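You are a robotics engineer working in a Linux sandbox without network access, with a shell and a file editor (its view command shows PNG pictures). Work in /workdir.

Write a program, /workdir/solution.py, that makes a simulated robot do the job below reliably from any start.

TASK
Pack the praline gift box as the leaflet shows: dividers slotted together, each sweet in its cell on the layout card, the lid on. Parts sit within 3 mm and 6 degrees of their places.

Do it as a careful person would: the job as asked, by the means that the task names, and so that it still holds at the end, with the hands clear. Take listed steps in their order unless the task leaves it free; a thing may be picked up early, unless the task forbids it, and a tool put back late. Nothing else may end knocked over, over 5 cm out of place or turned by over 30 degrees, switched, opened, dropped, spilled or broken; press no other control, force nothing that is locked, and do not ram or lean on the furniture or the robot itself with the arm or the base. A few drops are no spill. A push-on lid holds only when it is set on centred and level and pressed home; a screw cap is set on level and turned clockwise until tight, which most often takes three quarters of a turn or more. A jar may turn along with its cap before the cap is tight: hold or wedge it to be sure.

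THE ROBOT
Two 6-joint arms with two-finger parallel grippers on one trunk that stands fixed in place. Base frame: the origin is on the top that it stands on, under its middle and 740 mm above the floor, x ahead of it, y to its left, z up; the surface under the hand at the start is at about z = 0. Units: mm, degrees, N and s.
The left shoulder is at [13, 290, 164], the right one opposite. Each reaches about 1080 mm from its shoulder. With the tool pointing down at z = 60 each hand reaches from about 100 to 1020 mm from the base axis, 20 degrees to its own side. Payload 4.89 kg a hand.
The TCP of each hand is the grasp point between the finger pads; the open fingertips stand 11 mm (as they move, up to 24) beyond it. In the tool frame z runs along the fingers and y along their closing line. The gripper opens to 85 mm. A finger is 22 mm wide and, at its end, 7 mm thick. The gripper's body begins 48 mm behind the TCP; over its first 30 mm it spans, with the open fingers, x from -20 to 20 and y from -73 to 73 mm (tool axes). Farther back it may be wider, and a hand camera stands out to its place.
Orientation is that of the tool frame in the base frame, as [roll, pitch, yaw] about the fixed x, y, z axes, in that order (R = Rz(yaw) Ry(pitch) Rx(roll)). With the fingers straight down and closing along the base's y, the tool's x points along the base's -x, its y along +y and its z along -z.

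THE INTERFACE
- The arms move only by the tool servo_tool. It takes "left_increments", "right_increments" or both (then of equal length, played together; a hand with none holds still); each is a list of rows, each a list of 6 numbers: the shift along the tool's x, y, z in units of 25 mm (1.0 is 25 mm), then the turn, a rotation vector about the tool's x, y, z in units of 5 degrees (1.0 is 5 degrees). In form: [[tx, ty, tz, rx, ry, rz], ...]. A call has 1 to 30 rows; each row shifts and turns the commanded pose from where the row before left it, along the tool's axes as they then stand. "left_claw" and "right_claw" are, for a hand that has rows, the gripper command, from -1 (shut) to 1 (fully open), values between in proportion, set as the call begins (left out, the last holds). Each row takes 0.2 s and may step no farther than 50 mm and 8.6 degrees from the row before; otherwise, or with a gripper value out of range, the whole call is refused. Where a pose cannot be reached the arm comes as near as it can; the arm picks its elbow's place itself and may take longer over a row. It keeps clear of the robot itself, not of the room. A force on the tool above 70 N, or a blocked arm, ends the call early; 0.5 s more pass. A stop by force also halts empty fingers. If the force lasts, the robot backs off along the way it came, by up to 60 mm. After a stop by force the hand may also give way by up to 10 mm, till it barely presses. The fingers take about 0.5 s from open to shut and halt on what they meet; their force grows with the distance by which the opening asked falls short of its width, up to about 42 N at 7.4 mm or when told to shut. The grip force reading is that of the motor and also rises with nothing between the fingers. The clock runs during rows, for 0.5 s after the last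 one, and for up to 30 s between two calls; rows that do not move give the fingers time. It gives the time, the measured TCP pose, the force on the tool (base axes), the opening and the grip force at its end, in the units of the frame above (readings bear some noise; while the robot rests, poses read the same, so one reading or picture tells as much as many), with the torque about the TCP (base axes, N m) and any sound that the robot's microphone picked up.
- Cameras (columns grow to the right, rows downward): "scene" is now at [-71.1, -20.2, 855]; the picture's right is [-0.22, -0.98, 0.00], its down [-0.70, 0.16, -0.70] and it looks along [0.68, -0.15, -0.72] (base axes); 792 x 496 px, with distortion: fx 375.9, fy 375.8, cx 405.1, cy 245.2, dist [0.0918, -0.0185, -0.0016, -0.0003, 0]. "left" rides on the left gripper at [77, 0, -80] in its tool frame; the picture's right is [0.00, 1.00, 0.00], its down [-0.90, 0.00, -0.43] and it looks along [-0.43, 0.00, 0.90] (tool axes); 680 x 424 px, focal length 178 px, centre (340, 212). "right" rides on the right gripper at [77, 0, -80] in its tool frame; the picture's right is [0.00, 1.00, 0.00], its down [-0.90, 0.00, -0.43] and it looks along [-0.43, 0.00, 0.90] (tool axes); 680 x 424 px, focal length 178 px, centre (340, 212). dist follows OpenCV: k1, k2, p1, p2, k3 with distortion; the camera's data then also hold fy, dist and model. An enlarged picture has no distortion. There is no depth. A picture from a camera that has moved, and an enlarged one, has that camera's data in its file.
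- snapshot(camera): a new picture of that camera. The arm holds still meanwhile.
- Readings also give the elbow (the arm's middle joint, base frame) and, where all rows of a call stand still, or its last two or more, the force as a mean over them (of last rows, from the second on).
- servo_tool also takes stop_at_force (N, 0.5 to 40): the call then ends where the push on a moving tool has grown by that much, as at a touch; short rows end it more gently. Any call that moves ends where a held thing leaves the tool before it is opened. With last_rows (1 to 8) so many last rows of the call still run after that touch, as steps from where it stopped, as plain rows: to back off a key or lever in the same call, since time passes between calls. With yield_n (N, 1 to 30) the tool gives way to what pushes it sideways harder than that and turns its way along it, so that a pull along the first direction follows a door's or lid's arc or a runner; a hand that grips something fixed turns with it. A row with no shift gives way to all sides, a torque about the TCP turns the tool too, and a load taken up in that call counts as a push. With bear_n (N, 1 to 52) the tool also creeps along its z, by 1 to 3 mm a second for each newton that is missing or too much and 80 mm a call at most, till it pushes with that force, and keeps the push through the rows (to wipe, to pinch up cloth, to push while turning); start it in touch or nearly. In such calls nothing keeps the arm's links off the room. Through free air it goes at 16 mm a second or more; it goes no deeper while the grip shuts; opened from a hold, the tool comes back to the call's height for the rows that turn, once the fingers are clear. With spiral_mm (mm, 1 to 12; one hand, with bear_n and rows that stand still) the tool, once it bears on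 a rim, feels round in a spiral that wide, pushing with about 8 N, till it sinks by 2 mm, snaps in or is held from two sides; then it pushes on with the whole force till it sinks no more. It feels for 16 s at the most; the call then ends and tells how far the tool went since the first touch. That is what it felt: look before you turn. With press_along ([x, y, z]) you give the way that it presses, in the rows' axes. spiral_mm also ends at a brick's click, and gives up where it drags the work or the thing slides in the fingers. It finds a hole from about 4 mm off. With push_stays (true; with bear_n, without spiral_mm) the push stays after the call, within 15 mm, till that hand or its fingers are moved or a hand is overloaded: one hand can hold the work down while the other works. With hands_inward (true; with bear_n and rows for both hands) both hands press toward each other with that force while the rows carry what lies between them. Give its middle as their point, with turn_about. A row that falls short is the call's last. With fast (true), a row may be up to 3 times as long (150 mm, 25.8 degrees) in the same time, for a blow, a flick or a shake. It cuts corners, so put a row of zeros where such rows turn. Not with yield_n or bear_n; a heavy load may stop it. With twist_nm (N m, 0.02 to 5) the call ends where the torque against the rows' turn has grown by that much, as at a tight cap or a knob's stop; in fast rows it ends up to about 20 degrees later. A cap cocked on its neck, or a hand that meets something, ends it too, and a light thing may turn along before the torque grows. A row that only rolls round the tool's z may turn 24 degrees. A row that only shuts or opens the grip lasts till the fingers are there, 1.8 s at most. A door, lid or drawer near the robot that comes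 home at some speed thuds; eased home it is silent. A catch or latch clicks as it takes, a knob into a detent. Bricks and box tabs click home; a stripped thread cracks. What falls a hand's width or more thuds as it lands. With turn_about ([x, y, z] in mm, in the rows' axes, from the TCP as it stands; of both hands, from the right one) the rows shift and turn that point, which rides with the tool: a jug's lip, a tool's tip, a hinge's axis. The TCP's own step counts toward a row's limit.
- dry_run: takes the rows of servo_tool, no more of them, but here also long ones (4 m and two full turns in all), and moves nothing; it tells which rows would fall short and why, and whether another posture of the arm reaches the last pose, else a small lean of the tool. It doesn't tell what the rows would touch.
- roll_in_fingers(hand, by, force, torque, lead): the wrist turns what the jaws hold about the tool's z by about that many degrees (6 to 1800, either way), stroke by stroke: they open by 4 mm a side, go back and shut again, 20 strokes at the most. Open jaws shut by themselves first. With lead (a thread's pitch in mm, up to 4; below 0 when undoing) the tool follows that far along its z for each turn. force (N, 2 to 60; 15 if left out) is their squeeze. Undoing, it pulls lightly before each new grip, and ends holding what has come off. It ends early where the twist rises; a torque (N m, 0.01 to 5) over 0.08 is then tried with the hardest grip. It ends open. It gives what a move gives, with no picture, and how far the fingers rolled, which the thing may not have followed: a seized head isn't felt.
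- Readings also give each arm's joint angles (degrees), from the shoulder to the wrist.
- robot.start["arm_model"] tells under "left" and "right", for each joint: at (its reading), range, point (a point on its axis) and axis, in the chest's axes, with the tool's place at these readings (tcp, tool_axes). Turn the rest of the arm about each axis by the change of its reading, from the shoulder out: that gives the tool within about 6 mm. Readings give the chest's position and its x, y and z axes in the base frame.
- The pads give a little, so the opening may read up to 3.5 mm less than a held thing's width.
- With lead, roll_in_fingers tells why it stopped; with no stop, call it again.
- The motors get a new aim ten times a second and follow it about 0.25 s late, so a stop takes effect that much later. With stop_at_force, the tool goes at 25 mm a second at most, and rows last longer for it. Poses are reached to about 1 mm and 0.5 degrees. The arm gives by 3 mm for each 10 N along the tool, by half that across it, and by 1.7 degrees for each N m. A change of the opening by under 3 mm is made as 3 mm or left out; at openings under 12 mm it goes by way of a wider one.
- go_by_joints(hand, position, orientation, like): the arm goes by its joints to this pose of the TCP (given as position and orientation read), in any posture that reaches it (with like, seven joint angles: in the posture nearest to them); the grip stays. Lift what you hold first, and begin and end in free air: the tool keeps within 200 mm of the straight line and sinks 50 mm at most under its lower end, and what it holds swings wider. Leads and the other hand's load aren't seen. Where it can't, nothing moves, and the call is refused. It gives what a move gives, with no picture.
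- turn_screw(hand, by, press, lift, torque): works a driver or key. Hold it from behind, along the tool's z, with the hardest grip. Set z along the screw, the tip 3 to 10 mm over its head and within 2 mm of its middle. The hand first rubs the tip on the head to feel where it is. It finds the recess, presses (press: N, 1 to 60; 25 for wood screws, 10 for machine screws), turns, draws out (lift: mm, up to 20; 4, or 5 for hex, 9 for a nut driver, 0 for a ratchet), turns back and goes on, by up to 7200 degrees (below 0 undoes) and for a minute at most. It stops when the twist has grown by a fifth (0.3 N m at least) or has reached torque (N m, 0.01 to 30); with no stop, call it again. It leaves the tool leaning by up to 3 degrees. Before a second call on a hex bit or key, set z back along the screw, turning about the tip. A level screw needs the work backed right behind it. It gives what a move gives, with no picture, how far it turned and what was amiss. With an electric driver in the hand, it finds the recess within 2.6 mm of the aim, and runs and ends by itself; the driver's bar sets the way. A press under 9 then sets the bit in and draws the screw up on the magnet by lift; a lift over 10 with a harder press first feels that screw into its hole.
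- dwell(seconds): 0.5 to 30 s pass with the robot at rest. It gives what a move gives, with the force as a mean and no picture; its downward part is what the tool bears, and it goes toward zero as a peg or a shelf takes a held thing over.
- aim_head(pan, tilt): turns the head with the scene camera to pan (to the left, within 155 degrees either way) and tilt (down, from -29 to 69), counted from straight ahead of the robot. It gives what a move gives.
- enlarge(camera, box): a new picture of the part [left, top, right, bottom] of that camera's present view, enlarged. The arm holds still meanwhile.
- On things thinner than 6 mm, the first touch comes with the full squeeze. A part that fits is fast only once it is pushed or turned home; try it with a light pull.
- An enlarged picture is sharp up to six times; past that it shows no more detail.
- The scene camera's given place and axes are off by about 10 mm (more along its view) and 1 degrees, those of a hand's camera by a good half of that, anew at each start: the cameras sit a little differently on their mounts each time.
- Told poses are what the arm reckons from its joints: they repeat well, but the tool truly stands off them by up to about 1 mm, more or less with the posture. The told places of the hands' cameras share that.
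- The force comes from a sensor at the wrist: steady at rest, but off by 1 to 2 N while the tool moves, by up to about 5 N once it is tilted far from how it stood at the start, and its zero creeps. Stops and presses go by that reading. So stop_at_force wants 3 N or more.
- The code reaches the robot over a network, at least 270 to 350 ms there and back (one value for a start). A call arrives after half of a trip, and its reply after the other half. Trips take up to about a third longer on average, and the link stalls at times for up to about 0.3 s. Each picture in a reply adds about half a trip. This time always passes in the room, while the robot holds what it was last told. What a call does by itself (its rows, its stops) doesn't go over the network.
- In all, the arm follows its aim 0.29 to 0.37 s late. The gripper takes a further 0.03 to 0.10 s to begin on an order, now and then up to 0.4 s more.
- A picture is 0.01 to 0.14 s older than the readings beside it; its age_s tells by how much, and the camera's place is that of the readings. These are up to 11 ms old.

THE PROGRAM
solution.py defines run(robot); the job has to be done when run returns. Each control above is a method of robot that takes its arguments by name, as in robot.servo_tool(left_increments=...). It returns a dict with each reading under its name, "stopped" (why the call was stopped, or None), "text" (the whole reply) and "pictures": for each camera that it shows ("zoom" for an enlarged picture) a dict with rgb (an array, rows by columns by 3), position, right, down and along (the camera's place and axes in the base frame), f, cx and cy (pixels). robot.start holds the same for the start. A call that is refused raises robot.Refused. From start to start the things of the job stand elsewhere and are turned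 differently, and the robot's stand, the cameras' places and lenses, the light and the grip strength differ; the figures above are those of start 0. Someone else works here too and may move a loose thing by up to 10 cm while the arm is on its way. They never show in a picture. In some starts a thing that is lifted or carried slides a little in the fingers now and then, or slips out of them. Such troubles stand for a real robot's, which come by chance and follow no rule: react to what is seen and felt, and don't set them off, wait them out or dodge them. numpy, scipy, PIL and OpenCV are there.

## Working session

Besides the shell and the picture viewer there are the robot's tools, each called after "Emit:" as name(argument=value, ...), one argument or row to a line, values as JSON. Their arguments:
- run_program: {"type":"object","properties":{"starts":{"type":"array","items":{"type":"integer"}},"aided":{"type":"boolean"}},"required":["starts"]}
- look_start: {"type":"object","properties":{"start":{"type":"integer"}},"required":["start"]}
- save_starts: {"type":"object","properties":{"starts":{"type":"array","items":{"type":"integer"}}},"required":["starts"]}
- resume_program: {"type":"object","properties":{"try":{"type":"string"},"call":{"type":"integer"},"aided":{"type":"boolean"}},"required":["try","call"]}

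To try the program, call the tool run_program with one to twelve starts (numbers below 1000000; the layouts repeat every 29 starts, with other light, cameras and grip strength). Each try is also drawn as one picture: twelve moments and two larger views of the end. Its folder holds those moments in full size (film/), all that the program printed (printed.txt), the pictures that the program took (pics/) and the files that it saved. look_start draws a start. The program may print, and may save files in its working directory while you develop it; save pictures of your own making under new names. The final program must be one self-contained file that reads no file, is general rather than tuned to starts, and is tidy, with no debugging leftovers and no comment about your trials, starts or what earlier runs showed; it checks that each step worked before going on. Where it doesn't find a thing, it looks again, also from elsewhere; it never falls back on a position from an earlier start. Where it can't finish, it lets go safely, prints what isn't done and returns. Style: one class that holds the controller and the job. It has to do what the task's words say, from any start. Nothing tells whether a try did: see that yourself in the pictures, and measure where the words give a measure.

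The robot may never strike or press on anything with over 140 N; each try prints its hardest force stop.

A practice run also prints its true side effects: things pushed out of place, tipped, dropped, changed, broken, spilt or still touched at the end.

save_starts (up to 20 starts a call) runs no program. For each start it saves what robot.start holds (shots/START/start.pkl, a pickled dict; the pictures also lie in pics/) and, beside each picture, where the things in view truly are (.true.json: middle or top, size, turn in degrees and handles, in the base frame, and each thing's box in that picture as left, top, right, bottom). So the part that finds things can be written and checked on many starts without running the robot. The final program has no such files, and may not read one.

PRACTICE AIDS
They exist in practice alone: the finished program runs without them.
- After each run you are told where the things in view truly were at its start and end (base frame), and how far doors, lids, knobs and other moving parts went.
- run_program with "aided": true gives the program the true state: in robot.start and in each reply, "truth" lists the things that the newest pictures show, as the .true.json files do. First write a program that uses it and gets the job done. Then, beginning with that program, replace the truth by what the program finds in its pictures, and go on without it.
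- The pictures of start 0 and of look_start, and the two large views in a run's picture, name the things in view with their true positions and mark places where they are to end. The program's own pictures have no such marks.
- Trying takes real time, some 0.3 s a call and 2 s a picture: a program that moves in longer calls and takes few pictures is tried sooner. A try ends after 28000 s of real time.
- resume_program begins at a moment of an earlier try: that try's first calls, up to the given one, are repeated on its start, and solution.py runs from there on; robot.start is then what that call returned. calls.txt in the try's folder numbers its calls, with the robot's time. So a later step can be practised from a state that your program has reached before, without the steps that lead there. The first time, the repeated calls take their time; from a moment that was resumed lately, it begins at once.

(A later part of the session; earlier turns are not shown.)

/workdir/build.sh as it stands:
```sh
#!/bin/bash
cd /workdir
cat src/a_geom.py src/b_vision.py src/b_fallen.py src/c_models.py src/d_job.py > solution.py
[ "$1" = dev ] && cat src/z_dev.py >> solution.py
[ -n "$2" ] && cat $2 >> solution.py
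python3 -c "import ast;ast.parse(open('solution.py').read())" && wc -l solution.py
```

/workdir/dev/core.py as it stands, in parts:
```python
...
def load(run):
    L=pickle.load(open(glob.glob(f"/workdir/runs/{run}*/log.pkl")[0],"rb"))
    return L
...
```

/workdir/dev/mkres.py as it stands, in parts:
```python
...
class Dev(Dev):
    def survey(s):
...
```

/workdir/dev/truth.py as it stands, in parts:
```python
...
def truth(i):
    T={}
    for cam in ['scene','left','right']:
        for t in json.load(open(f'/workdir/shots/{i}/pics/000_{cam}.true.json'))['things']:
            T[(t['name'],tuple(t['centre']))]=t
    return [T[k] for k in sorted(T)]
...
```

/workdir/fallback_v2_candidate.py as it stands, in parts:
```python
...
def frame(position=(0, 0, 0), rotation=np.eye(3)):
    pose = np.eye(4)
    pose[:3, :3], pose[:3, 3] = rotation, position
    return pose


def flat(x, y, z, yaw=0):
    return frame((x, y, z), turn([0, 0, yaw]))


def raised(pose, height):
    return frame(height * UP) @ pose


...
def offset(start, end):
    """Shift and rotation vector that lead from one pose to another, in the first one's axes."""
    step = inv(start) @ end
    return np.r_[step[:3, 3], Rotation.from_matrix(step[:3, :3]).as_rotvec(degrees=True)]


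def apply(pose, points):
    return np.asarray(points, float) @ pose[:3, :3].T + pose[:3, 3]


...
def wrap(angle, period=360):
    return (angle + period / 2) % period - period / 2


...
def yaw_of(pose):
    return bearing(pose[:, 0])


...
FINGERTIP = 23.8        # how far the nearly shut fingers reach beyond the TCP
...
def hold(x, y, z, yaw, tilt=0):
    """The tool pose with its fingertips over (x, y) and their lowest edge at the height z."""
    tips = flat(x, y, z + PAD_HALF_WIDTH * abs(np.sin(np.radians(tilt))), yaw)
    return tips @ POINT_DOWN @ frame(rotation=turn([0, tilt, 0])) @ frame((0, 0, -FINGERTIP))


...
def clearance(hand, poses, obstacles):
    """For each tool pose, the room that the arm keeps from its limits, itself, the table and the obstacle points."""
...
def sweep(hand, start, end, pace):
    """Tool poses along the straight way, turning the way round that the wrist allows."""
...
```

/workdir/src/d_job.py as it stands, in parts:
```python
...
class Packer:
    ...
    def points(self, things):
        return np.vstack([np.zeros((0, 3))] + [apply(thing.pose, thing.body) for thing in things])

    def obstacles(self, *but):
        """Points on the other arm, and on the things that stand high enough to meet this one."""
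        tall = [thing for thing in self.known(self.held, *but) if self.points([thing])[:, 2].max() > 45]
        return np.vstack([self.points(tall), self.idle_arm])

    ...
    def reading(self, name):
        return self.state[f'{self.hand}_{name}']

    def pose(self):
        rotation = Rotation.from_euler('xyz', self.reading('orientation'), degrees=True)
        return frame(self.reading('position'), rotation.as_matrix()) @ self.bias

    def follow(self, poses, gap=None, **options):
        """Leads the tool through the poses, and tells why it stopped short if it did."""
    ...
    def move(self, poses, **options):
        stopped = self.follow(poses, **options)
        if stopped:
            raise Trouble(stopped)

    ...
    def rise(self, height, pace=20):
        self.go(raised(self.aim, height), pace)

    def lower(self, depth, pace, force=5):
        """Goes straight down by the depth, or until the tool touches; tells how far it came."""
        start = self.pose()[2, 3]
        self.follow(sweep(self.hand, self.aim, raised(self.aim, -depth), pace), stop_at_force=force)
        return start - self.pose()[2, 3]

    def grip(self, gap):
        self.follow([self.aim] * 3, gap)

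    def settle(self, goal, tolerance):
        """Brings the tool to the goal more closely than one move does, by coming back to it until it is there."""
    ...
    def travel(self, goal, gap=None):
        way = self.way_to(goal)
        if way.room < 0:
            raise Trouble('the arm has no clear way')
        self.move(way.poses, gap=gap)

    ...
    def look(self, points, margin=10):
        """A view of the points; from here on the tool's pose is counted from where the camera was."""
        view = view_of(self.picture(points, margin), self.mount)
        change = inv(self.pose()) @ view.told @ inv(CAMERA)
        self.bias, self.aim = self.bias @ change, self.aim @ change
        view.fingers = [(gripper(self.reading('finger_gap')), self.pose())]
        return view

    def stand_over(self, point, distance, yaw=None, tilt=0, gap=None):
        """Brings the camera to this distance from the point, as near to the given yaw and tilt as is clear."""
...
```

```bash
cd /workdir; sed -n 1,199p src/a_geom.py; sed -n 1,100p src/c_models.py
```

```text
"""Packs the praline gift box: dividers, sweets and lid, by one arm and its hand camera.

Lengths are in mm, angles in degrees, forces in N. A pose is a 4 x 4 matrix in the base frame;
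a thing's own frame lies in the middle of its foot, with x along its length.
"""
from itertools import product
from types import SimpleNamespace as Bag

import cv2
import numpy as np
from numpy.linalg import inv, norm
from scipy.ndimage import uniform_filter1d
from scipy.optimize import linear_sum_assignment
from scipy.spatial import ConvexHull, KDTree
from scipy.spatial.transform import Rotation

# ---------------------------------------------------------------- geometry

UP = np.array([0., 0., 1.])
X, Y, Z, ROLL, PITCH, YAW = np.eye(6)


def turn(vector):
    return Rotation.from_rotvec(vector, degrees=True).as_matrix()


def frame(position=(0, 0, 0), rotation=np.eye(3)):
    pose = np.eye(4)
    pose[:3, :3], pose[:3, 3] = rotation, position
    return pose


def flat(x, y, z, yaw=0):
    return frame((x, y, z), turn([0, 0, yaw]))


def raised(pose, height):
    return frame(height * UP) @ pose


def twist(six):
    """The pose made of a shift and a rotation vector."""
    return frame(six[:3], turn(six[3:]))


def offset(start, end):
    """Shift and rotation vector that lead from one pose to another, in the first one's axes."""
    step = inv(start) @ end
    return np.r_[step[:3, 3], Rotation.from_matrix(step[:3, :3]).as_rotvec(degrees=True)]


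def apply(pose, points):
    return np.asarray(points, float) @ pose[:3, :3].T + pose[:3, 3]


def unit(vectors):
    return vectors / np.maximum(norm(vectors, axis=-1, keepdims=True), 1e-9)


def dot(a, b):
    return (a * b).sum(-1)


def wrap(angle, period=360):
    return (angle + period / 2) % period - period / 2


def bearing(vector):
    return np.degrees(np.arctan2(vector[1], vector[0]))


def yaw_of(pose):
    return bearing(pose[:, 0])


def slant(pose):
    return np.degrees(np.arccos(np.clip(pose[2, 2], -1, 1)))


def level(pose):
    return flat(*pose[:3, 3], yaw_of(pose))


# ---------------------------------------------------------------- the arm

SIDES = {'left': -1, 'right': 1}
UPPER_ARM, FOREARM, WRIST_OFFSET, WRIST_LINK, TOOL_LENGTH = 425, 392, 134, 100, 242
LEAST_SPAN = 155        # from shoulder to wrist, with the elbow folded
LEAST_RADIUS = 205      # from the shoulder's axis to the gripper
FINGERTIP = 23.8        # how far the nearly shut fingers reach beyond the TCP
PAD_HALF_WIDTH = 11
FULL_GAP = 85
LEANS = (-35, 60)       # how far the tool can lean right over the table, with its camera low and high
POINT_DOWN = frame(rotation=np.diag([1., -1., -1.]))
CAMERA = frame((77, 0, -80), turn([0, -25.43, 0]) @ turn([0, 0, 90]))       # in the tool frame, as designed


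def shoulder(hand):
    return np.array([60., -420. * SIDES[hand], 164.])


def hold(x, y, z, yaw, tilt=0):
    """The tool pose with its fingertips over (x, y) and their lowest edge at the height z."""
    tips = flat(x, y, z + PAD_HALF_WIDTH * abs(np.sin(np.radians(tilt))), yaw)
    return tips @ POINT_DOWN @ frame(rotation=turn([0, tilt, 0])) @ frame((0, 0, -FINGERTIP))


def press(yaw, tilt):
    """The tool pose that leans out along the yaw, with the lowest edge of its fingertips in the origin."""
    return flat(0, 0, 0, yaw) @ POINT_DOWN @ frame(rotation=turn([0, tilt, 0])) @ frame((PAD_HALF_WIDTH, 0, -FINGERTIP))


def posture(hand, poses):
    """Joint centres, heading and wrist roll of the arm, elbow up, for an array of tool poses."""
    base, tool = shoulder(hand), poses[:, :3, 2]
    flange = poses[:, :3, 3] - TOOL_LENGTH * tool
    x, y = (flange - base)[:, :2].T
    radius = np.hypot(x, y)
    heading = np.arctan2(y, x) - SIDES[hand] * np.arcsin(np.minimum(WRIST_OFFSET / radius, 1))
    ahead = np.c_[np.cos(heading), np.sin(heading), 0 * heading]
    across = np.cross(UP, ahead)
    link = unit(np.cross(tool, across))
    wrist = flange - WRIST_LINK * link
    far, high = dot(wrist - base, ahead), wrist[:, 2] - base[2]
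    span = np.hypot(far, high)
    bend = (UPPER_ARM ** 2 + span ** 2 - FOREARM ** 2) / (2 * UPPER_ARM * span)
    pitch = (np.arctan2(high, far) + np.arccos(bend.clip(-1, 1)))[:, None]
    elbow = base + UPPER_ARM * (np.cos(pitch) * ahead + np.sin(pitch) * UP)
    nod = np.arctan2(dot(wrist - elbow, ahead), dot(wrist - elbow, UP)) + np.arctan2(dot(tool, ahead), -tool[:, 2])
    back = -poses[:, :3, 0]
    roll = np.degrees(np.arctan2(dot(np.cross(link, back), tool), dot(link, back)))
    slack = np.min([UPPER_ARM + FOREARM - 8 - span, span - LEAST_SPAN, radius - WRIST_OFFSET - 40,
                    norm((poses[:, :3, 3] - 60 * tool - base)[:, :2], axis=1) - LEAST_RADIUS,
                    3 * (170 - abs(roll)), 3 * (268 - np.degrees(nod)), 300 * (0.88 - abs(dot(tool, across)))], axis=0)
    return Bag(base=base + 0 * wrist, elbow=elbow, wrist=wrist, flange=flange, link=link, inward=SIDES[hand] * across,
               heading=np.degrees(heading), roll=roll, slack=slack)


def limbs(hand, poses):
    """Centres and radii of balls that make up the arm at each tool pose, from the shoulder out."""
    arm = posture(hand, poses)
    inward, forearm_end = arm.inward, arm.wrist - WRIST_OFFSET * arm.inward

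    def tool(x, y, z):
        return poses[:, :3] @ np.array([x, y, z, 1.])

    cones = [*[(arm.base + k * inward, arm.elbow + k * inward, 58, 58, 20) for k in (175, 85)],
             *[(arm.elbow + k * inward, forearm_end + k * inward, 56, 42, 18) for k in (-15, 50)],
             (forearm_end - 20 * inward, arm.wrist, 47, 47, 8),
             (arm.wrist - 20 * arm.link, arm.flange, 47, 47, 7),
             (tool(0, 0, -TOOL_LENGTH - 20), tool(0, 0, -105), 47, 42, 8),
             (tool(0, -52, -45), tool(0, 52, -45), 24, 24, 8),
             (tool(30, 0, -100), tool(75, 0, -90), 24, 24, 4)]
    return (np.hstack([np.linspace(start, end, count, axis=1) for start, end, _, _, count in cones]),
            np.hstack([np.linspace(*cone[2:]) for cone in cones]))


def upper_arm(hand, pose):
    """Points round the upper arm, as far off as the robot keeps its other arm."""
    centres, radii = limbs(hand, pose[None])
    around = (radii[0] + 15) * unit(np.array(list(product((-1, 0, 1), repeat=3))))
    return np.vstack([centre + around for centre in centres[0, :20:2]])


def clearance(hand, poses, obstacles):
    """For each tool pose, the room that the arm keeps from its limits, itself, the table and the obstacle points."""
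    poses = np.array(poses)
    centres, radii = limbs(hand, poses)
    distances = np.minimum(KDTree(obstacles).query(centres, distance_upper_bound=110)[0], centres[..., 2] - 10)
    to_itself = norm(centres[:, -12:, None] - centres[:, None, :20], axis=3).min((1, 2)) - radii[0] - radii[-1] - 15
    return np.min([(distances - radii).min(1), to_itself, posture(hand, poses).slack], axis=0)


def fingers(gap, margin=0):
    """Points that fill the open fingers and a margin beside them, in the tool frame."""
    x, y, z, side = np.meshgrid(np.linspace(-1, 1, 11), np.linspace(0, 1, 6), np.arange(0, 40, 4), (-1, 1))
    outside = gap / 2 + y * (np.where(z < 7, 7, 13) + margin)
    return np.c_[x.ravel() * (PAD_HALF_WIDTH + margin), (side * outside).ravel(), FINGERTIP - z.ravel()]


def fingertips(pose):
    """The height of the fingers' lowest edge."""
    return apply(pose, [(x, 0, FINGERTIP) for x in (-PAD_HALF_WIDTH, PAD_HALF_WIDTH)])[:, 2].min()


def sweep(hand, start, end, pace):
    """Tool poses along the straight way, turning the way round that the wrist allows."""
    leans, yaws = [], []
    for pose in (start, end):
        lean = unit(np.cross(-UP, pose[:3, 2])) * np.degrees(np.arccos(min(-pose[2, 2], 1)))
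        leans.append(lean)
        yaws.append(yaw_of(turn(-lean) @ pose[:3, :3]))
    arm = posture(hand, np.array([start, end]))
    rough = wrap(arm.heading[1] - arm.heading[0]) - (arm.roll[1] - arm.roll[0])
    spin, tip = rough + wrap(yaws[1] - yaws[0] - rough), leans[1] - leans[0]
    shift = end[:3, 3] - start[:3, 3]
    count = int(np.ceil(max(norm(shift) / pace, (abs(spin) + norm(tip)) / 8, 1) - 1e-6))
    return [frame(start[:3, 3] + k * shift, turn(leans[0] + k * tip)) @ flat(0, 0, 0, yaws[0] + k * spin) @ POINT_DOWN
            for k in np.arange(1, count + 1) / count]


# ---------------------------------------------------------------- the things of the job

MARBLE, PAPER, CREAM, SHADED = (.53, .51, .49), (.53, .54, .56), (.73, .68, .59), (.52, .48, .41)
TAN, ORANGE, GOLD, FOIL = (.65, .57, .45), (.58, .34, .2), (.68, .55, .27), (.44, .33, .09)
WINE, SLATE, BROWN, DARK = (.26, .14, .19), (.23, .23, .24), (.37, .25, .18), (.18, .13, .11)
PINK, GREEN, BLUE, LETTERS = (.7, .36, .44), (.44, .53, .27), (.28, .34, .59), (.42, .42, .44)
INK = 0.72      # how bright a printed colour is against the real one

MAT_TOP, BOARD_TOP, RACK_SLOT, RACK_TOP = 2, 3, 5, 12   # over the table
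FLOOR, DIVIDER_TOP = 4, 24                              # over the box's foot
GUIDES, CROSSINGS = (18, -24), (-21, 21)                # where long and short dividers stand in the box
LID_HALF, LID_TOP = np.array([68.35, 65.35]), 33
LID_TRAIL = 130                                         # the less, the faster a pulled lid swings round
SHORT_MIDDLE, BAR_ROW = 13.5, -43.6
CELLS = [(x, y) for y in (39, -3) for x in (-42, 0, 42)]
SHEET = frame(rotation=turn([60, 0, 0]))                # the leaflet and the card lean back
DISCS = [(x, y, 1) for y in (148, 87) for x in (-66.7, 0, 66.7)]
LAYOUT = {'dark praline': DARK, 'white praline': CREAM, 'raspberry praline': PINK,
          'pistachio praline': GREEN, 'foiled praline': GOLD, 'blueberry praline': BLUE}
DOME = [(11.3, 0), (13, 2), (13.5, 9), (13.5, 13), (12.8, 17), (11, 21), (8, 23.6), (3, 25)]
DRUM = [(12.2, 0), (13.5, 1.4), (13.5, 22.6), (12.2, 24)]


class Thing(Bag):
    __eq__ = object.__eq__


def thing_of(name, parts, ground, period, step, foot=0, margin=6, trim=(), marks=(), sure=0.72, key=None,
             standpoints=(0,), leans=range(-20, 21, 10), soft=False, **more):
    """A thing not yet found, which looks alike every period degrees and is searched for on a grid of this step.

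    The edges of its parts are measured; its trim has no sharp shape and only helps to recognise it.
    Its key parts tell which way round it stands.
    """
    looks = [*parts, *trim]
    rims = [np.linspace(start, end, int(norm(end - start) / 10) + 2)
            for part in looks for start, end in part.edges if norm(end - start) > 15]
    body = np.vstack([*rims, skin(looks, ground, 0, 120)[0]])
    return Thing(name=name, parts=parts, looks=looks, key=key, ground=ground, period=period, step=step, foot=foot,
                 marks=np.vstack([marks_of(looks, ground, margin), *marks]), sure=sure, pose=None, fallen=False,
                 tries=0, standpoints=standpoints, leans=leans, soft=soft, patches=surface(looks),
                 core=surface(parts[:1] if soft else parts).points,
                 body=body, radius=norm(body[:, :2], axis=1).max(), height=body[:, 2].max(), **more)


def grips_of(thing):
    """The ways to hold a thing, as rows of x, height, yaw and lean, and as tool poses in its frame."""
    options = np.array([(*grip, lean) for grip in thing.grips for lean in thing.leans])
    return options, np.array([hold(x, 0, *more) for x, *more in options])


def closing_axes(thing):
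    """The directions in a thing's frame along which the fingers may squeeze it, each with its width that way."""
    across = [(turn([0, 0, yaw])[:, 1], thing.width) for yaw in sorted({yaw for _, _, yaw in thing.grips})]
    return across + [(side * UP, np.ptp(thing.core[:, 2])) for side in (-1, 1) if thing.soft and not thing.domed]


def bite(thing, in_hand, margin=0):
    """The share of a thing that lies between the pads, and by how much it is narrower there than at its widest."""
    x, y, z = apply(in_hand, thing.core).T
    between = (abs(x) < PAD_HALF_WIDTH - margin) & (z < FINGERTIP - margin)
    return Bag(share=between.mean(), narrowing=np.ptp(y) - (np.ptp(y[between]) if between.any() else 0))


def pinched_width(thing, in_hand, width):
    """The width at which the pads meet a thing; off its widest that is unsure, and is taken on the narrow side."""
    narrowing = bite(thing, in_hand).narrowing
    return width - narrowing - min(narrowing, 1)


def stances(thing, in_hand):
    """Tool poses in which the held thing stands on the origin, ranked by how much is left to do to get it upright.

    A divider that is upside down is stood aslant, so that it falls flat.
    """
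    axis = in_hand[:3, 2 if abs(in_hand[1, 2]) < 0.7 else 0]
    found = []
    for lean in wrap(bearing([-axis[2], axis[0]]) + np.arange(0, 360, 90)):
        tool = hold(0, 0, 0, 0, np.clip(lean, *LEANS))
        x, y, z = (tool @ in_hand)[2, :3]
        rank, askew = 1 - z + 0.5 * abs(y), abs(lean - np.clip(lean, *LEANS))
        if not thing.soft and z < -0.5:
            tool = frame(rotation=turn([25, 0, 0])) @ tool
        points = apply(tool @ in_hand, thing.core)
        if askew <= 15 and (abs(x) < 0.5 or thing.radius < 20 or thing.soft and askew == 0):
            foot = np.r_[points[:, :2].mean(0), points[:, 2].min()]
            found.append(Bag(rank=rank + askew / 100, tool=frame(-foot) @ tool))
    return sorted(found, key=lambda stance: stance.rank)


def rounded(length, width, top, radius, colour):
    corners = [(sx * (length / 2 - radius + radius * inset * np.cos(a)),
                sy * (width / 2 - radius + radius * inset * np.sin(a)), z)
               for sx, sy, a in product((-1, 1), (-1, 1), np.radians([0, 45, 90]))
               for inset, rise in ((0.1, 0), (0.7, 0.3 * radius), (1, radius)) for z in (rise, top - rise)]
    return solid(corners, colour)
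```

```bash
cd /workdir/dev; python3 - <<'E'
from off import *
for run,k in (('055_start179',75),('055_start170',129)):
    L=load(run); l=L[k-1]; print(l['n'],l['tag'],[t for t in l['truth'] if 'divider' in t['name'] and t['tilt']>45])
    l=L[k]; print(l['n'],l['tag'],l['idx'],l['cur'])
E
```

```text
174 tour [{'name': 'long divider', 'centre': [320.0, 190.0, 3.0], 'size': [123.0, 2.0, 20.0], 'yaw': 0.0, 'tilt': 90, 'foot_top_z': [2.0, 4.0]}]
176 reach_for [1] long divider
323 tour [{'name': 'short divider', 'centre': [875.0, 299.0, 13.0], 'size': [90.0, 2.0, 20.0], 'yaw': 63.0, 'tilt': 90, 'foot_top_z': [12.0, 14.0]}]
325 reach_for [2] short divider
```

```bash
cd /workdir/dev; cat > edge.py <<'E'

class Dev(Dev):
    def tr(s, t):
        s.look(s.points([t]), 60); m = apply(t.pose, t.patches.middle)
        return min(s.truth[t.name], key=lambda q: norm(m[:2] - q['centre'][:2]))
    def run(s):
        s.survey()
        t = [d for d in s.dividers if abs(d.pose[2, 1]) > 0.7][0]; z0 = apply(t.pose, t.patches.middle)[2]
        q0 = None; P0 = t.pose.copy(); yaw0 = None
        for how, asked, shift in RECIPES:
            s.stand_over(apply(t.pose, t.patches.middle), 200, gap=25)
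            q = s.tr(t)
            if q0 is None: q0 = q; m0 = apply(P0, t.patches.middle)
            if q['tilt'] < 80: print('not flat', q); return
            d = np.array(q['centre']) - q0['centre']; d[2] = 0
            t.pose = frame(m0 + d) @ flat(0, 0, 0, wrap(q['yaw'] - q0['yaw'], 180)) @ frame(-m0) @ P0
            m = apply(t.pose, t.patches.middle) + shift * t.pose[:3, 0]
            tools = [hold(*m[:2], z0 - 1, yaw_of(t.pose) + y) for y in (0, 180)]
            tool = max(tools, key=lambda T: clearance(s.hand, [T], s.obstacles())[0] - 0.01 * abs(offset(s.aim, T)[5]))
            s.travel(raised(tool, 20), 25); s.look(s.points([t])); s.settle(raised(tool, 8), (1, 0.4, 1, 0.3, 0.3, 0.5))
            if how[0] == 'pos':
                s.lower(s.pose()[2, 3] - tool[2, 3], 3); s.move([raised(s.pose(), -how[1])] * 3)
            if how[0] == 'touch':
                s.lower(s.pose()[2, 3] - tool[2, 3] + 4, 1, how[1]); s.move([raised(s.aim, how[2])] * 3)
            if how[0] == 'bear':
                s.lower(s.pose()[2, 3] - tool[2, 3], 3); s.follow([s.aim] * 6, bear_n=how[1]); s.aim = s.pose()
            a = (round(s.pose()[2, 3] - tool[2, 3], 1), s.reading('force')[2])
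            r = s.follow([s.aim] * 3, asked); b = (s.reading('finger_gap'), s.reading('grip_force'), s.reading('force')[2])
            r = r or s.follow(sweep(s.hand, s.aim, raised(s.aim, 8), 4) + [raised(s.aim, 8)] * 3); c = (s.reading('finger_gap'), s.reading('grip_force'))
            q1 = s.tr(t)
            print(how, asked, 'dz,F', a, 'shut', b, 'up', c, 'lifted', q1['foot_top_z'][0] - q['foot_top_z'][0], 'tilt', q1['tilt'], (r or '')[20:60], flush=True)
            s.lower(7, 1, 3); s.grip(25); s.rise(30)
RECIPES = [(('pos', 1), 19, 0), (('pos', 1), 18.5, 0), (('pos', 1), 18, 0), (('touch', 3, 0), 19, 0), (('touch', 3, 0), 18.5, 0), (('touch', 3, 0), 18, 0),
           (('touch', 6, 0), 19, 0), (('touch', 6, 0), 18.5, 0), (('touch', 6, 0), 18, 0), (('bear', 3), 19, 0), (('bear', 3), 18.5, 0), (('bear', 3), 18, 0),
           (('pos', 0), 19, 0), (('pos', 0), 18.5, 0), (('touch', 3, 0), 17, 0), (('touch', 3, 0), 16, 0)]
E
python3 mkres.py 055_start179 76; cat res.py edge.py > res2.py; cd ..; ./build.sh dev dev/res2.py
```

```text
resume call 176 packed 1 held None
2017 solution.py
```

Emit:
resume_program(
  try="055_start179",
  call=176,
  aided=true,
)

```text
start 179: the program ran to its end; ended at 701 s after 214 calls; force stops 3, the hardest at 88 N; side effects: none; picture: runs/056_start179/film.png
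truly, at the start (base frame, mm): gift box middle [357.0, 86.0, 11.0], turned -84.0 degrees; long divider middle [372.0, 315.0, 15.0], turned -90.0 degrees; short divider middle [284.0, 315.0, 15.0], turned -90.0 degrees; long divider middle [416.0, 315.0, 15.0], turned -90.0 degrees; short divider middle [328.0, 315.0, 15.0], turned -90.0 degrees; dark praline middle [418.0, -130.0, 16.0], turned -99.0 degrees; white praline middle [354.0, -82.0, 15.0], turned -76.0 degrees; raspberry praline middle [417.0, -191.0, 16.0], turned -94.0 degrees; pistachio praline middle [325.0, -188.0, 15.0], turned -87.0 degrees; foiled praline middle [419.0, -81.0, 16.0], turned -98.0 degrees; blueberry praline middle [322.0, -128.0, 15.0], turned -92.0 degrees; marzipan bar middle [277.0, -149.0, 15.0], turned -90.0 degrees; ribboned lid middle [282.0, 506.0, 26.0], turned -76.0 degrees; praline leaflet middle [615.0, 17.0, 133.0], turned -90.0 degrees; layout card middle [605.0, 427.0, 89.0], turned -106.0 degrees
truly, at the end (base frame, mm): gift box middle [357.0, 86.0, 11.0], turned -84.0 degrees; long divider middle [375.0, 87.0, 16.0], turned -84.0 degrees; short divider middle [284.0, 315.0, 15.0], turned -90.0 degrees; long divider middle [313.0, 178.0, 3.0], turned -7.0 degrees; short divider middle [328.0, 315.0, 15.0], turned -90.0 degrees; dark praline middle [418.0, -130.0, 16.0], turned -99.0 degrees; white praline middle [354.0, -82.0, 15.0], turned -76.0 degrees; raspberry praline middle [417.0, -191.0, 16.0], turned -94.0 degrees; pistachio praline middle [325.0, -188.0, 15.0], turned -87.0 degrees; foiled praline middle [419.0, -81.0, 16.0], turned -98.0 degrees; blueberry praline middle [322.0, -128.0, 15.0], turned -92.0 degrees; marzipan bar middle [277.0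, -149.0, 15.0], turned -90.0 degrees; ribboned lid middle [282.0, 506.0, 26.0], turned -76.0 degrees; praline leaflet middle [615.0, 17.0, 133.0], turned -90.0 degrees; layout card middle [605.0, 427.0, 89.0], turned -106.0 degrees
('pos', 1) 19 dz,F (np.float64(0.1), 2.9) shut (18.3, 0.7, 5.3) up (17.6, 0.1) lifted 0.0 tilt 90 
('pos', 1) 18.5 dz,F (np.float64(0.2), 1.0) shut (18.7, 1.2, 5.1) up (18.7, 0.0) lifted 0.0 tilt 90 
('pos', 1) 18 dz,F (np.float64(0.3), 2.0) shut (18.3, 4.9, 5.7) up (16.8, 0.1) lifted 0.0 tilt 90 ft hand): the held thing left the tool; 
('touch', 3, 0) 19 dz,F (np.float64(0.0), 0.1) shut (17.9, 0.1, 4.6) up (17.9, 0.1) lifted 0.0 tilt 87 ft hand): the force on the tool passed i
('touch', 3, 0) 18.5 dz,F (np.float64(0.2), 0.4) shut (19.1, 0.5, 2.0) up (18.7, 0.1) lifted 0.0 tilt 90 
('touch', 3, 0) 18 dz,F (np.float64(-0.1), -0.2) shut (18.7, 0.0, 2.8) up (18.3, 0.2) lifted 0.0 tilt 90 
('touch', 6, 0) 19 dz,F (np.float64(0.0), 0.2) shut (19.5, 0.3, 2.2) up (19.5, 0.0) lifted 0.0 tilt 90 
('touch', 6, 0) 18.5 dz,F (np.float64(0.4), 0.2) shut (18.7, 0.9, 3.7) up (18.7, 0.9) lifted 0.0 tilt 84 ft hand): the force on the tool passed i
('touch', 6, 0) 18 dz,F (np.float64(0.2), 0.8) shut (18.7, 0.3, 3.7) up (18.3, 0.1) lifted 0.0 tilt 90 
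('bear', 3) 19 dz,F (np.float64(0.2), 3.2) shut (17.9, 0.9, 8.0) up (17.6, 0.0) lifted 0.0 tilt 90 
('bear', 3) 18.5 dz,F (np.float64(0.7), 3.5) shut (16.8, 0.8, 3.1) up (16.8, 0.8) lifted 0.0 tilt 90 ft hand): the force on the tool passed i
('bear', 3) 18 dz,F (np.float64(0.1), 3.5) shut (19.5, 37.5, 3.2) up (19.5, 37.5) lifted 7.0 tilt 90 
('pos', 0) 19 dz,F (np.float64(0.3), 1.2) shut (19.9, 2.0, 1.0) up (19.9, 1.5) lifted 8.0 tilt 90 
('pos', 0) 18.5 dz,F (np.float64(-0.2), 0.3) shut (19.9, 2.9, 0.1) up (19.9, 3.5) lifted 7.0 tilt 90 
('touch', 3, 0) 17 dz,F (np.float64(0.3), 0.7) shut (19.5, 18.0, 0.8) up (19.5, 18.5) lifted 7.0 tilt 90 
('touch', 3, 0) 16 dz,F (np.float64(0.4), 1.1) shut (19.5, 17.8, 0.4) up (19.5, 18.0) lifted 7.0 tilt 90 
calls 213 pics 49 cpu 5 wall 238
```

```bash
cd /workdir/dev; python3 - <<'E'
s=open('edge.py').read()
s=s.replace("""s.lower(s.pose()[2, 3] - tool[2, 3] + 4, 1, how[1]); s.move([raised(s.aim, how[2])] * 3)""","""s.lower(s.pose()[2, 3] - tool[2, 3] + 4, 1, how[1]); zt = s.pose()[2, 3]; s.move([raised(s.pose(), how[2])] * 3); how += (float(round(zt - tool[2, 3], 1)), float(round(s.pose()[2, 3] - zt, 1)))""")
s=s.replace("a = (round(s.pose()[2, 3] - tool[2, 3], 1),","a = (float(round(s.pose()[2, 3] - tool[2, 3], 1)),")
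s=s[:s.index('RECIPES = ')]+"RECIPES = [(('touch', 3, h), a, 0) for _ in range(2) for h in (0.4, 0.8, 1.2) for a in (18.5, 18, 17)]\n"
open('edge.py','w').write(s)
E
cat res.py edge.py > res2.py; cd ..; ./build.sh dev dev/res2.py
```

```text
2015 solution.py
```

Emit:
resume_program(
  try="055_start179",
  call=176,
  aided=true,
)

```text
start 179: the program ran to its end; ended at 759 s after 245 calls; force stops 0; side effects: none; picture: runs/057_start179/film.png
truly, at the start (base frame, mm): gift box middle [357.0, 86.0, 11.0], turned -84.0 degrees; long divider middle [372.0, 315.0, 15.0], turned -90.0 degrees; short divider middle [284.0, 315.0, 15.0], turned -90.0 degrees; long divider middle [416.0, 315.0, 15.0], turned -90.0 degrees; short divider middle [328.0, 315.0, 15.0], turned -90.0 degrees; dark praline middle [418.0, -130.0, 16.0], turned -99.0 degrees; white praline middle [354.0, -82.0, 15.0], turned -76.0 degrees; raspberry praline middle [417.0, -191.0, 16.0], turned -94.0 degrees; pistachio praline middle [325.0, -188.0, 15.0], turned -87.0 degrees; foiled praline middle [419.0, -81.0, 16.0], turned -98.0 degrees; blueberry praline middle [322.0, -128.0, 15.0], turned -92.0 degrees; marzipan bar middle [277.0, -149.0, 15.0], turned -90.0 degrees; ribboned lid middle [282.0, 506.0, 26.0], turned -76.0 degrees; praline leaflet middle [615.0, 17.0, 133.0], turned -90.0 degrees; layout card middle [605.0, 427.0, 89.0], turned -106.0 degrees
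truly, at the end (base frame, mm): gift box middle [358.0, 78.0, 11.0], turned -83.0 degrees; long divider middle [376.0, 80.0, 16.0], turned -83.0 degrees; short divider middle [284.0, 315.0, 15.0], turned -90.0 degrees; long divider middle [316.0, 164.0, 3.0], turned -4.0 degrees; short divider middle [328.0, 315.0, 15.0], turned -90.0 degrees; dark praline middle [418.0, -130.0, 16.0], turned -99.0 degrees; white praline middle [354.0, -82.0, 15.0], turned -76.0 degrees; raspberry praline middle [417.0, -191.0, 16.0], turned -94.0 degrees; pistachio praline middle [325.0, -188.0, 15.0], turned -87.0 degrees; foiled praline middle [419.0, -81.0, 16.0], turned -98.0 degrees; blueberry praline middle [322.0, -128.0, 15.0], turned -92.0 degrees; marzipan bar middle [277.0, -149.0, 15.0], turned -90.0 degrees; ribboned lid middle [282.0, 506.0, 26.0], turned -76.0 degrees; praline leaflet middle [615.0, 17.0, 133.0], turned -90.0 degrees; layout card middle [605.0, 427.0, 89.0], turned -106.0 degrees
('touch', 3, 0.4, 0.2, 0.0) 18.5 dz,F (0.2, 0.3) shut (19.1, 1.6, 2.7) up (18.3, 0.1) lifted 0.0 tilt 90 
('touch', 3, 0.4, -0.2, -0.0) 18 dz,F (-0.2, -0.9) shut (18.3, 1.2, 4.6) up (17.6, 0.1) lifted 0.0 tilt 90 
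('touch', 3, 0.4, 0.3, -0.0) 17 dz,F (0.3, -0.3) shut (17.2, 0.6, 2.1) up (17.2, 0.6) lifted 0.0 tilt 90 ft hand): the held thing left the tool; 
('touch', 3, 0.8, 0.2, 0.9) 18.5 dz,F (1.1, 0.2) shut (17.9, 0.2, 2.3) up (17.9, 0.1) lifted 0.0 tilt 90 
('touch', 3, 0.8, -0.0, 1.1) 18 dz,F (1.1, -1.0) shut (18.3, 0.1, 1.5) up (17.9, 0.0) lifted 0.0 tilt 90 
('touch', 3, 0.8, 0.5, 1.0) 17 dz,F (1.5, 0.0) shut (17.2, 0.1, 3.3) up (17.2, 0.0) lifted 0.0 tilt 90 
('touch', 3, 1.2, 0.2, 1.5) 18.5 dz,F (1.7, 0.0) shut (18.7, 1.9, 1.2) up (17.9, 0.1) lifted 0.0 tilt 90 
('touch', 3, 1.2, 0.4, 0.9) 18 dz,F (1.3, 0.3) shut (18.3, 0.4, 1.8) up (18.3, 0.1) lifted 0.0 tilt 90 
('touch', 3, 1.2, 0.2, 0.7) 17 dz,F (0.9, -0.2) shut (17.2, 0.2, 2.1) up (17.2, 0.0) lifted 0.0 tilt 90 
('touch', 3, 0.4, 4.5, 0.9) 18.5 dz,F (5.4, -0.2) shut (18.3, 0.0, -0.2) up (18.3, 0.1) lifted 0.0 tilt 90 
('touch', 3, 0.4, 0.0, 0.0) 18 dz,F (0.0, 0.4) shut (18.3, 0.7, 3.7) up (18.3, 0.1) lifted 0.0 tilt 90 
('touch', 3, 0.4, 0.2, 0.0) 17 dz,F (0.2, 0.3) shut (16.4, 0.0, 2.0) up (16.4, 0.0) lifted 0.0 tilt 90 ft hand): the held thing left the tool; 
('touch', 3, 0.8, 0.3, 0.9) 18.5 dz,F (1.2, 0.3) shut (18.7, 0.8, 0.8) up (18.3, 0.2) lifted 0.0 tilt 90 
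('touch', 3, 0.8, 0.4, 0.8) 18 dz,F (1.2, 0.1) shut (17.6, 0.1, 8.4) up (17.6, 0.1) lifted 0.0 tilt 90 
('touch', 3, 0.8, 6.7, 1.0) 17 dz,F (7.7, -0.1) shut (16.4, 0.1, 0.0) up (16.4, 0.0) lifted 0.0 tilt 90 
('touch', 3, 1.2, 5.3, 2.0) 18.5 dz,F (7.3, -0.8) shut (18.3, 0.0, -0.4) up (18.3, 0.1) lifted 0.0 tilt 90 
('touch', 3, 1.2, 4.2, 1.2) 18 dz,F (5.4, 0.2) shut (17.6, 0.1, -0.3) up (17.6, 0.1) lifted 0.0 tilt 90 
('touch', 3, 1.2, 0.7, 0.7) 17 dz,F (1.4, -0.6) shut (16.4, 0.0, 3.2) up (16.4, 0.0) lifted 0.0 tilt 90 
calls 244 pics 55 cpu 6 wall 315
```

```bash
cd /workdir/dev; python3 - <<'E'
s=open('edge.py').read()
s=s.replace("            r = s.follow([s.aim] * 3, asked);","            tip = lambda: s.look(apply(s.pose(), [(0, 0, FINGERTIP)]), 14)\n            tip(); s.grip(22); tip(); print('  at 22', s.reading('finger_gap'), s.reading('force'), s.reading('torque'), offset(tool, s.pose()).round(1))\n            r = s.follow([s.aim] * 3, asked); tip(); print('  shut', s.reading('force'), s.reading('torque'), offset(tool, s.pose()).round(1), s.tr(t)['centre']);")
s=s[:s.index('RECIPES = ')]+"RECIPES = [(('touch', 3, 0.4), 18.5, 0), (('pos', 0), 18.5, 0), (('pos', 0), 18.5, 42)]\n"
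open('edge3.py','w').write(s)
E
cat res.py edge3.py > res2.py; cd ..; ./build.sh dev dev/res2.py
```

```text
2017 solution.py
```

Emit:
resume_program(
  try="055_start179",
  call=176,
  aided=true,
)

```text
start 179: the program ran to its end; ended at 455 s after 60 calls; force stops 0; side effects: none; picture: runs/058_start179/film.png
truly, at the start (base frame, mm): gift box middle [357.0, 86.0, 11.0], turned -84.0 degrees; long divider middle [372.0, 315.0, 15.0], turned -90.0 degrees; short divider middle [284.0, 315.0, 15.0], turned -90.0 degrees; long divider middle [416.0, 315.0, 15.0], turned -90.0 degrees; short divider middle [328.0, 315.0, 15.0], turned -90.0 degrees; dark praline middle [418.0, -130.0, 16.0], turned -99.0 degrees; white praline middle [354.0, -82.0, 15.0], turned -76.0 degrees; raspberry praline middle [417.0, -191.0, 16.0], turned -94.0 degrees; pistachio praline middle [325.0, -188.0, 15.0], turned -87.0 degrees; foiled praline middle [419.0, -81.0, 16.0], turned -98.0 degrees; blueberry praline middle [322.0, -128.0, 15.0], turned -92.0 degrees; marzipan bar middle [277.0, -149.0, 15.0], turned -90.0 degrees; ribboned lid middle [282.0, 506.0, 26.0], turned -76.0 degrees; praline leaflet middle [615.0, 17.0, 133.0], turned -90.0 degrees; layout card middle [605.0, 427.0, 89.0], turned -106.0 degrees
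truly, at the end (base frame, mm): gift box middle [357.0, 86.0, 11.0], turned -84.0 degrees; long divider middle [375.0, 87.0, 16.0], turned -84.0 degrees; short divider middle [284.0, 315.0, 15.0], turned -90.0 degrees; long divider middle [319.0, 187.0, 3.0], turned -3.0 degrees; short divider middle [328.0, 315.0, 15.0], turned -90.0 degrees; dark praline middle [418.0, -130.0, 16.0], turned -99.0 degrees; white praline middle [354.0, -82.0, 15.0], turned -76.0 degrees; raspberry praline middle [417.0, -191.0, 16.0], turned -94.0 degrees; pistachio praline middle [325.0, -188.0, 15.0], turned -87.0 degrees; foiled praline middle [419.0, -81.0, 16.0], turned -98.0 degrees; blueberry praline middle [322.0, -128.0, 15.0], turned -92.0 degrees; marzipan bar middle [277.0, -149.0, 15.0], turned -90.0 degrees; ribboned lid middle [282.0, 506.0, 26.0], turned -76.0 degrees; praline leaflet middle [615.0, 17.0, 133.0], turned -90.0 degrees; layout card middle [605.0, 427.0, 89.0], turned -106.0 degrees
  at 22 21.4 [-0.1, -1.3, 0.4] [0.19, -0.02, 0.01] [-0.2 -0.3  0.   0.  -0.1  0.1]
  shut [-1.2, -0.5, 3.3] [0.03, -0.07, 0.01] [-0.4 -0.3 -1.4  0.1 -0.1  0.1] [319.0, 189.0, 3.0]
('touch', 3, 0.4, 0.2, 0.0) 18.5 dz,F (0.2, 0.3) shut (18.7, 0.0, 3.3) up (18.3, 0.0) lifted 0.0 tilt 90 
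  at 22 21.4 [-0.5, 0.3, 0.3] [-0.07, -0.04, 0.01] [ 0.6 -0.5 -0.2 -0.1  0.   0. ]
  shut [-1.5, -0.3, 2.8] [0.03, -0.09, 0.02] [ 0.8 -0.6 -1.4 -0.   0.  -0. ] [319.0, 188.0, 4.0]
('pos', 0) 18.5 dz,F (0.0, -0.1) shut (18.7, 0.6, 2.8) up (18.7, 0.1) lifted 0.0 tilt 90 
  at 22 21.4 [-0.4, -0.2, 0.6] [-0.03, -0.06, 0.02] [ 0.2 -0.4 -0.5 -0.1  0.1  0.2]
  shut [0.1, -0.2, 1.9] [0.04, -0.05, 0.02] [-0.3 -1.  -0.9  0.   0.1 -0. ] [319.0, 187.0, 4.0]
('pos', 0) 18.5 dz,F (0.2, -0.2) shut (19.1, 1.9, 1.9) up (18.7, 0.1) lifted 0.0 tilt 90 
calls 59 pics 22 cpu 2 wall 70
```

```bash
cd /workdir/dev; python3 - <<'E'
from off import *
L=load('058_start179'); ims=[]
for l in L:
    if l['tag']=='<lambda>': ims.append(cv2.resize(rgb(l)[...,::-1],(560,350)))
print(len(ims))
cv2.imwrite('a.png',np.vstack([np.hstack(ims[k:k+3]) for k in (0,3,6)]))
E
```

```text
9
```

View /workdir/dev/a.png

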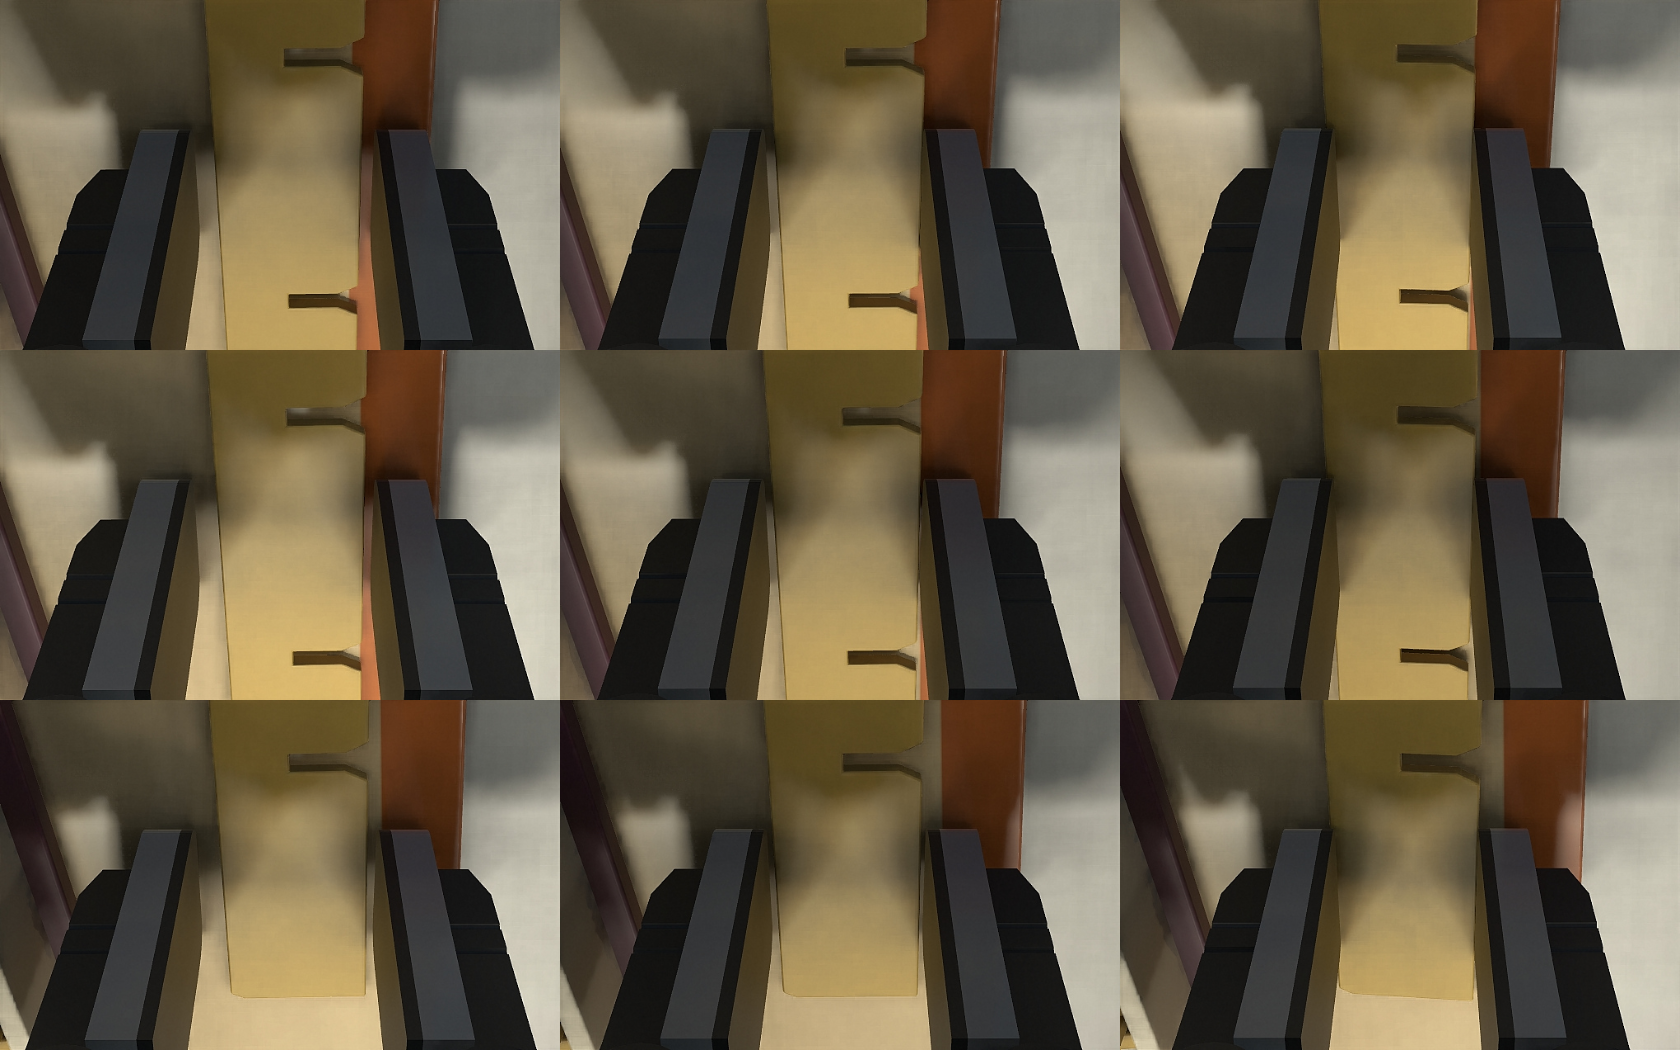

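```bash
cd /workdir/dev; python3 - <<'E'
from off import *
L=load('056_start179'); ims=[]
tr=[l for l in L if l['tag']=='tr']
for k,l in enumerate(tr[1::2]):
    q=[t for t in l['truth'] if t['name']=='long divider' and t['tilt']>45][0]; P=l['pose']
    print(k,'tool yaw %.1f'%yaw_of(P),'z axis',(np.degrees(P[2,:2])).round(2),'div in tool',apply(inv(P),q['centre']).round(1),q['yaw'],q['foot_top_z'])
    if k in(8,9,10,11,12,15): ims.append(cv2.resize(rgb(l)[...,::-1],(560,350)))
cv2.imwrite('a.png',np.vstack([np.hstack(ims[k:k+3]) for k in (0,3)]))
E
```

```text
0 tool yaw 179.5 z axis [-0.23  0.01] div in tool [ 0.1 -0.7 30.3] -1.0 [2.0, 4.0]
1 tool yaw 178.7 z axis [-0.15  0.04] div in tool [-1.1 -0.9 31. ] -1.0 [2.0, 4.0]
2 tool yaw 178.6 z axis [-0.01 -0.04] div in tool [-2.  -1.5 30.3] -1.0 [2.0, 4.0]
3 tool yaw 178.6 z axis [-0.02 -0.2 ] div in tool [-0.9 -0.9 24.9] -1.0 [2.0, 5.0]
4 tool yaw 178.7 z axis [0.18 0.01] div in tool [-1.5 -1.2 31.7] -1.0 [2.0, 4.0]
5 tool yaw 178.2 z axis [-0.12 -0.01] div in tool [-1.  -0.8 31.4] -2.0 [2.0, 4.0]
6 tool yaw 177.8 z axis [0.18 0.02] div in tool [-1.1 -0.7 32.1] -2.0 [2.0, 4.0]
7 tool yaw 177.3 z axis [ 0.08 -0.14] div in tool [ 0.7 -0.5 24.5] -3.0 [2.0, 6.0]
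8 tool yaw 176.7 z axis [ 0.15 -0.  ] div in tool [-1.3 -0.9 32. ] -3.0 [2.0, 4.0]
9 tool yaw 176.2 z axis [-0.03 -0.1 ] div in tool [-1.2 -1.8 31.7] -4.0 [2.0, 4.0]
10 tool yaw 175.7 z axis [0.11 0.07] div in tool [ 1.2  1.2 26.4] -5.0 [2.0, 4.0]
11 tool yaw 174.7 z axis [-0.08 -0.09] div in tool [-1.3  0.1 24.4] -5.0 [9.0, 11.0]
12 tool yaw 174.4 z axis [-0.1  -0.16] div in tool [-0.4  0.2 23.8] -6.0 [10.0, 12.0]
13 tool yaw 173.5 z axis [-0.11 -0.04] div in tool [-1.9 -0.5 24.3] -7.0 [9.0, 11.0]
14 tool yaw 172.7 z axis [ 0.05 -0.07] div in tool [-1.5  0.3 24.9] -7.0 [9.0, 12.0]
15 tool yaw 172.9 z axis [-0.   -0.08] div in tool [-1.4 -0.  25. ] -7.0 [9.0, 11.0]
```

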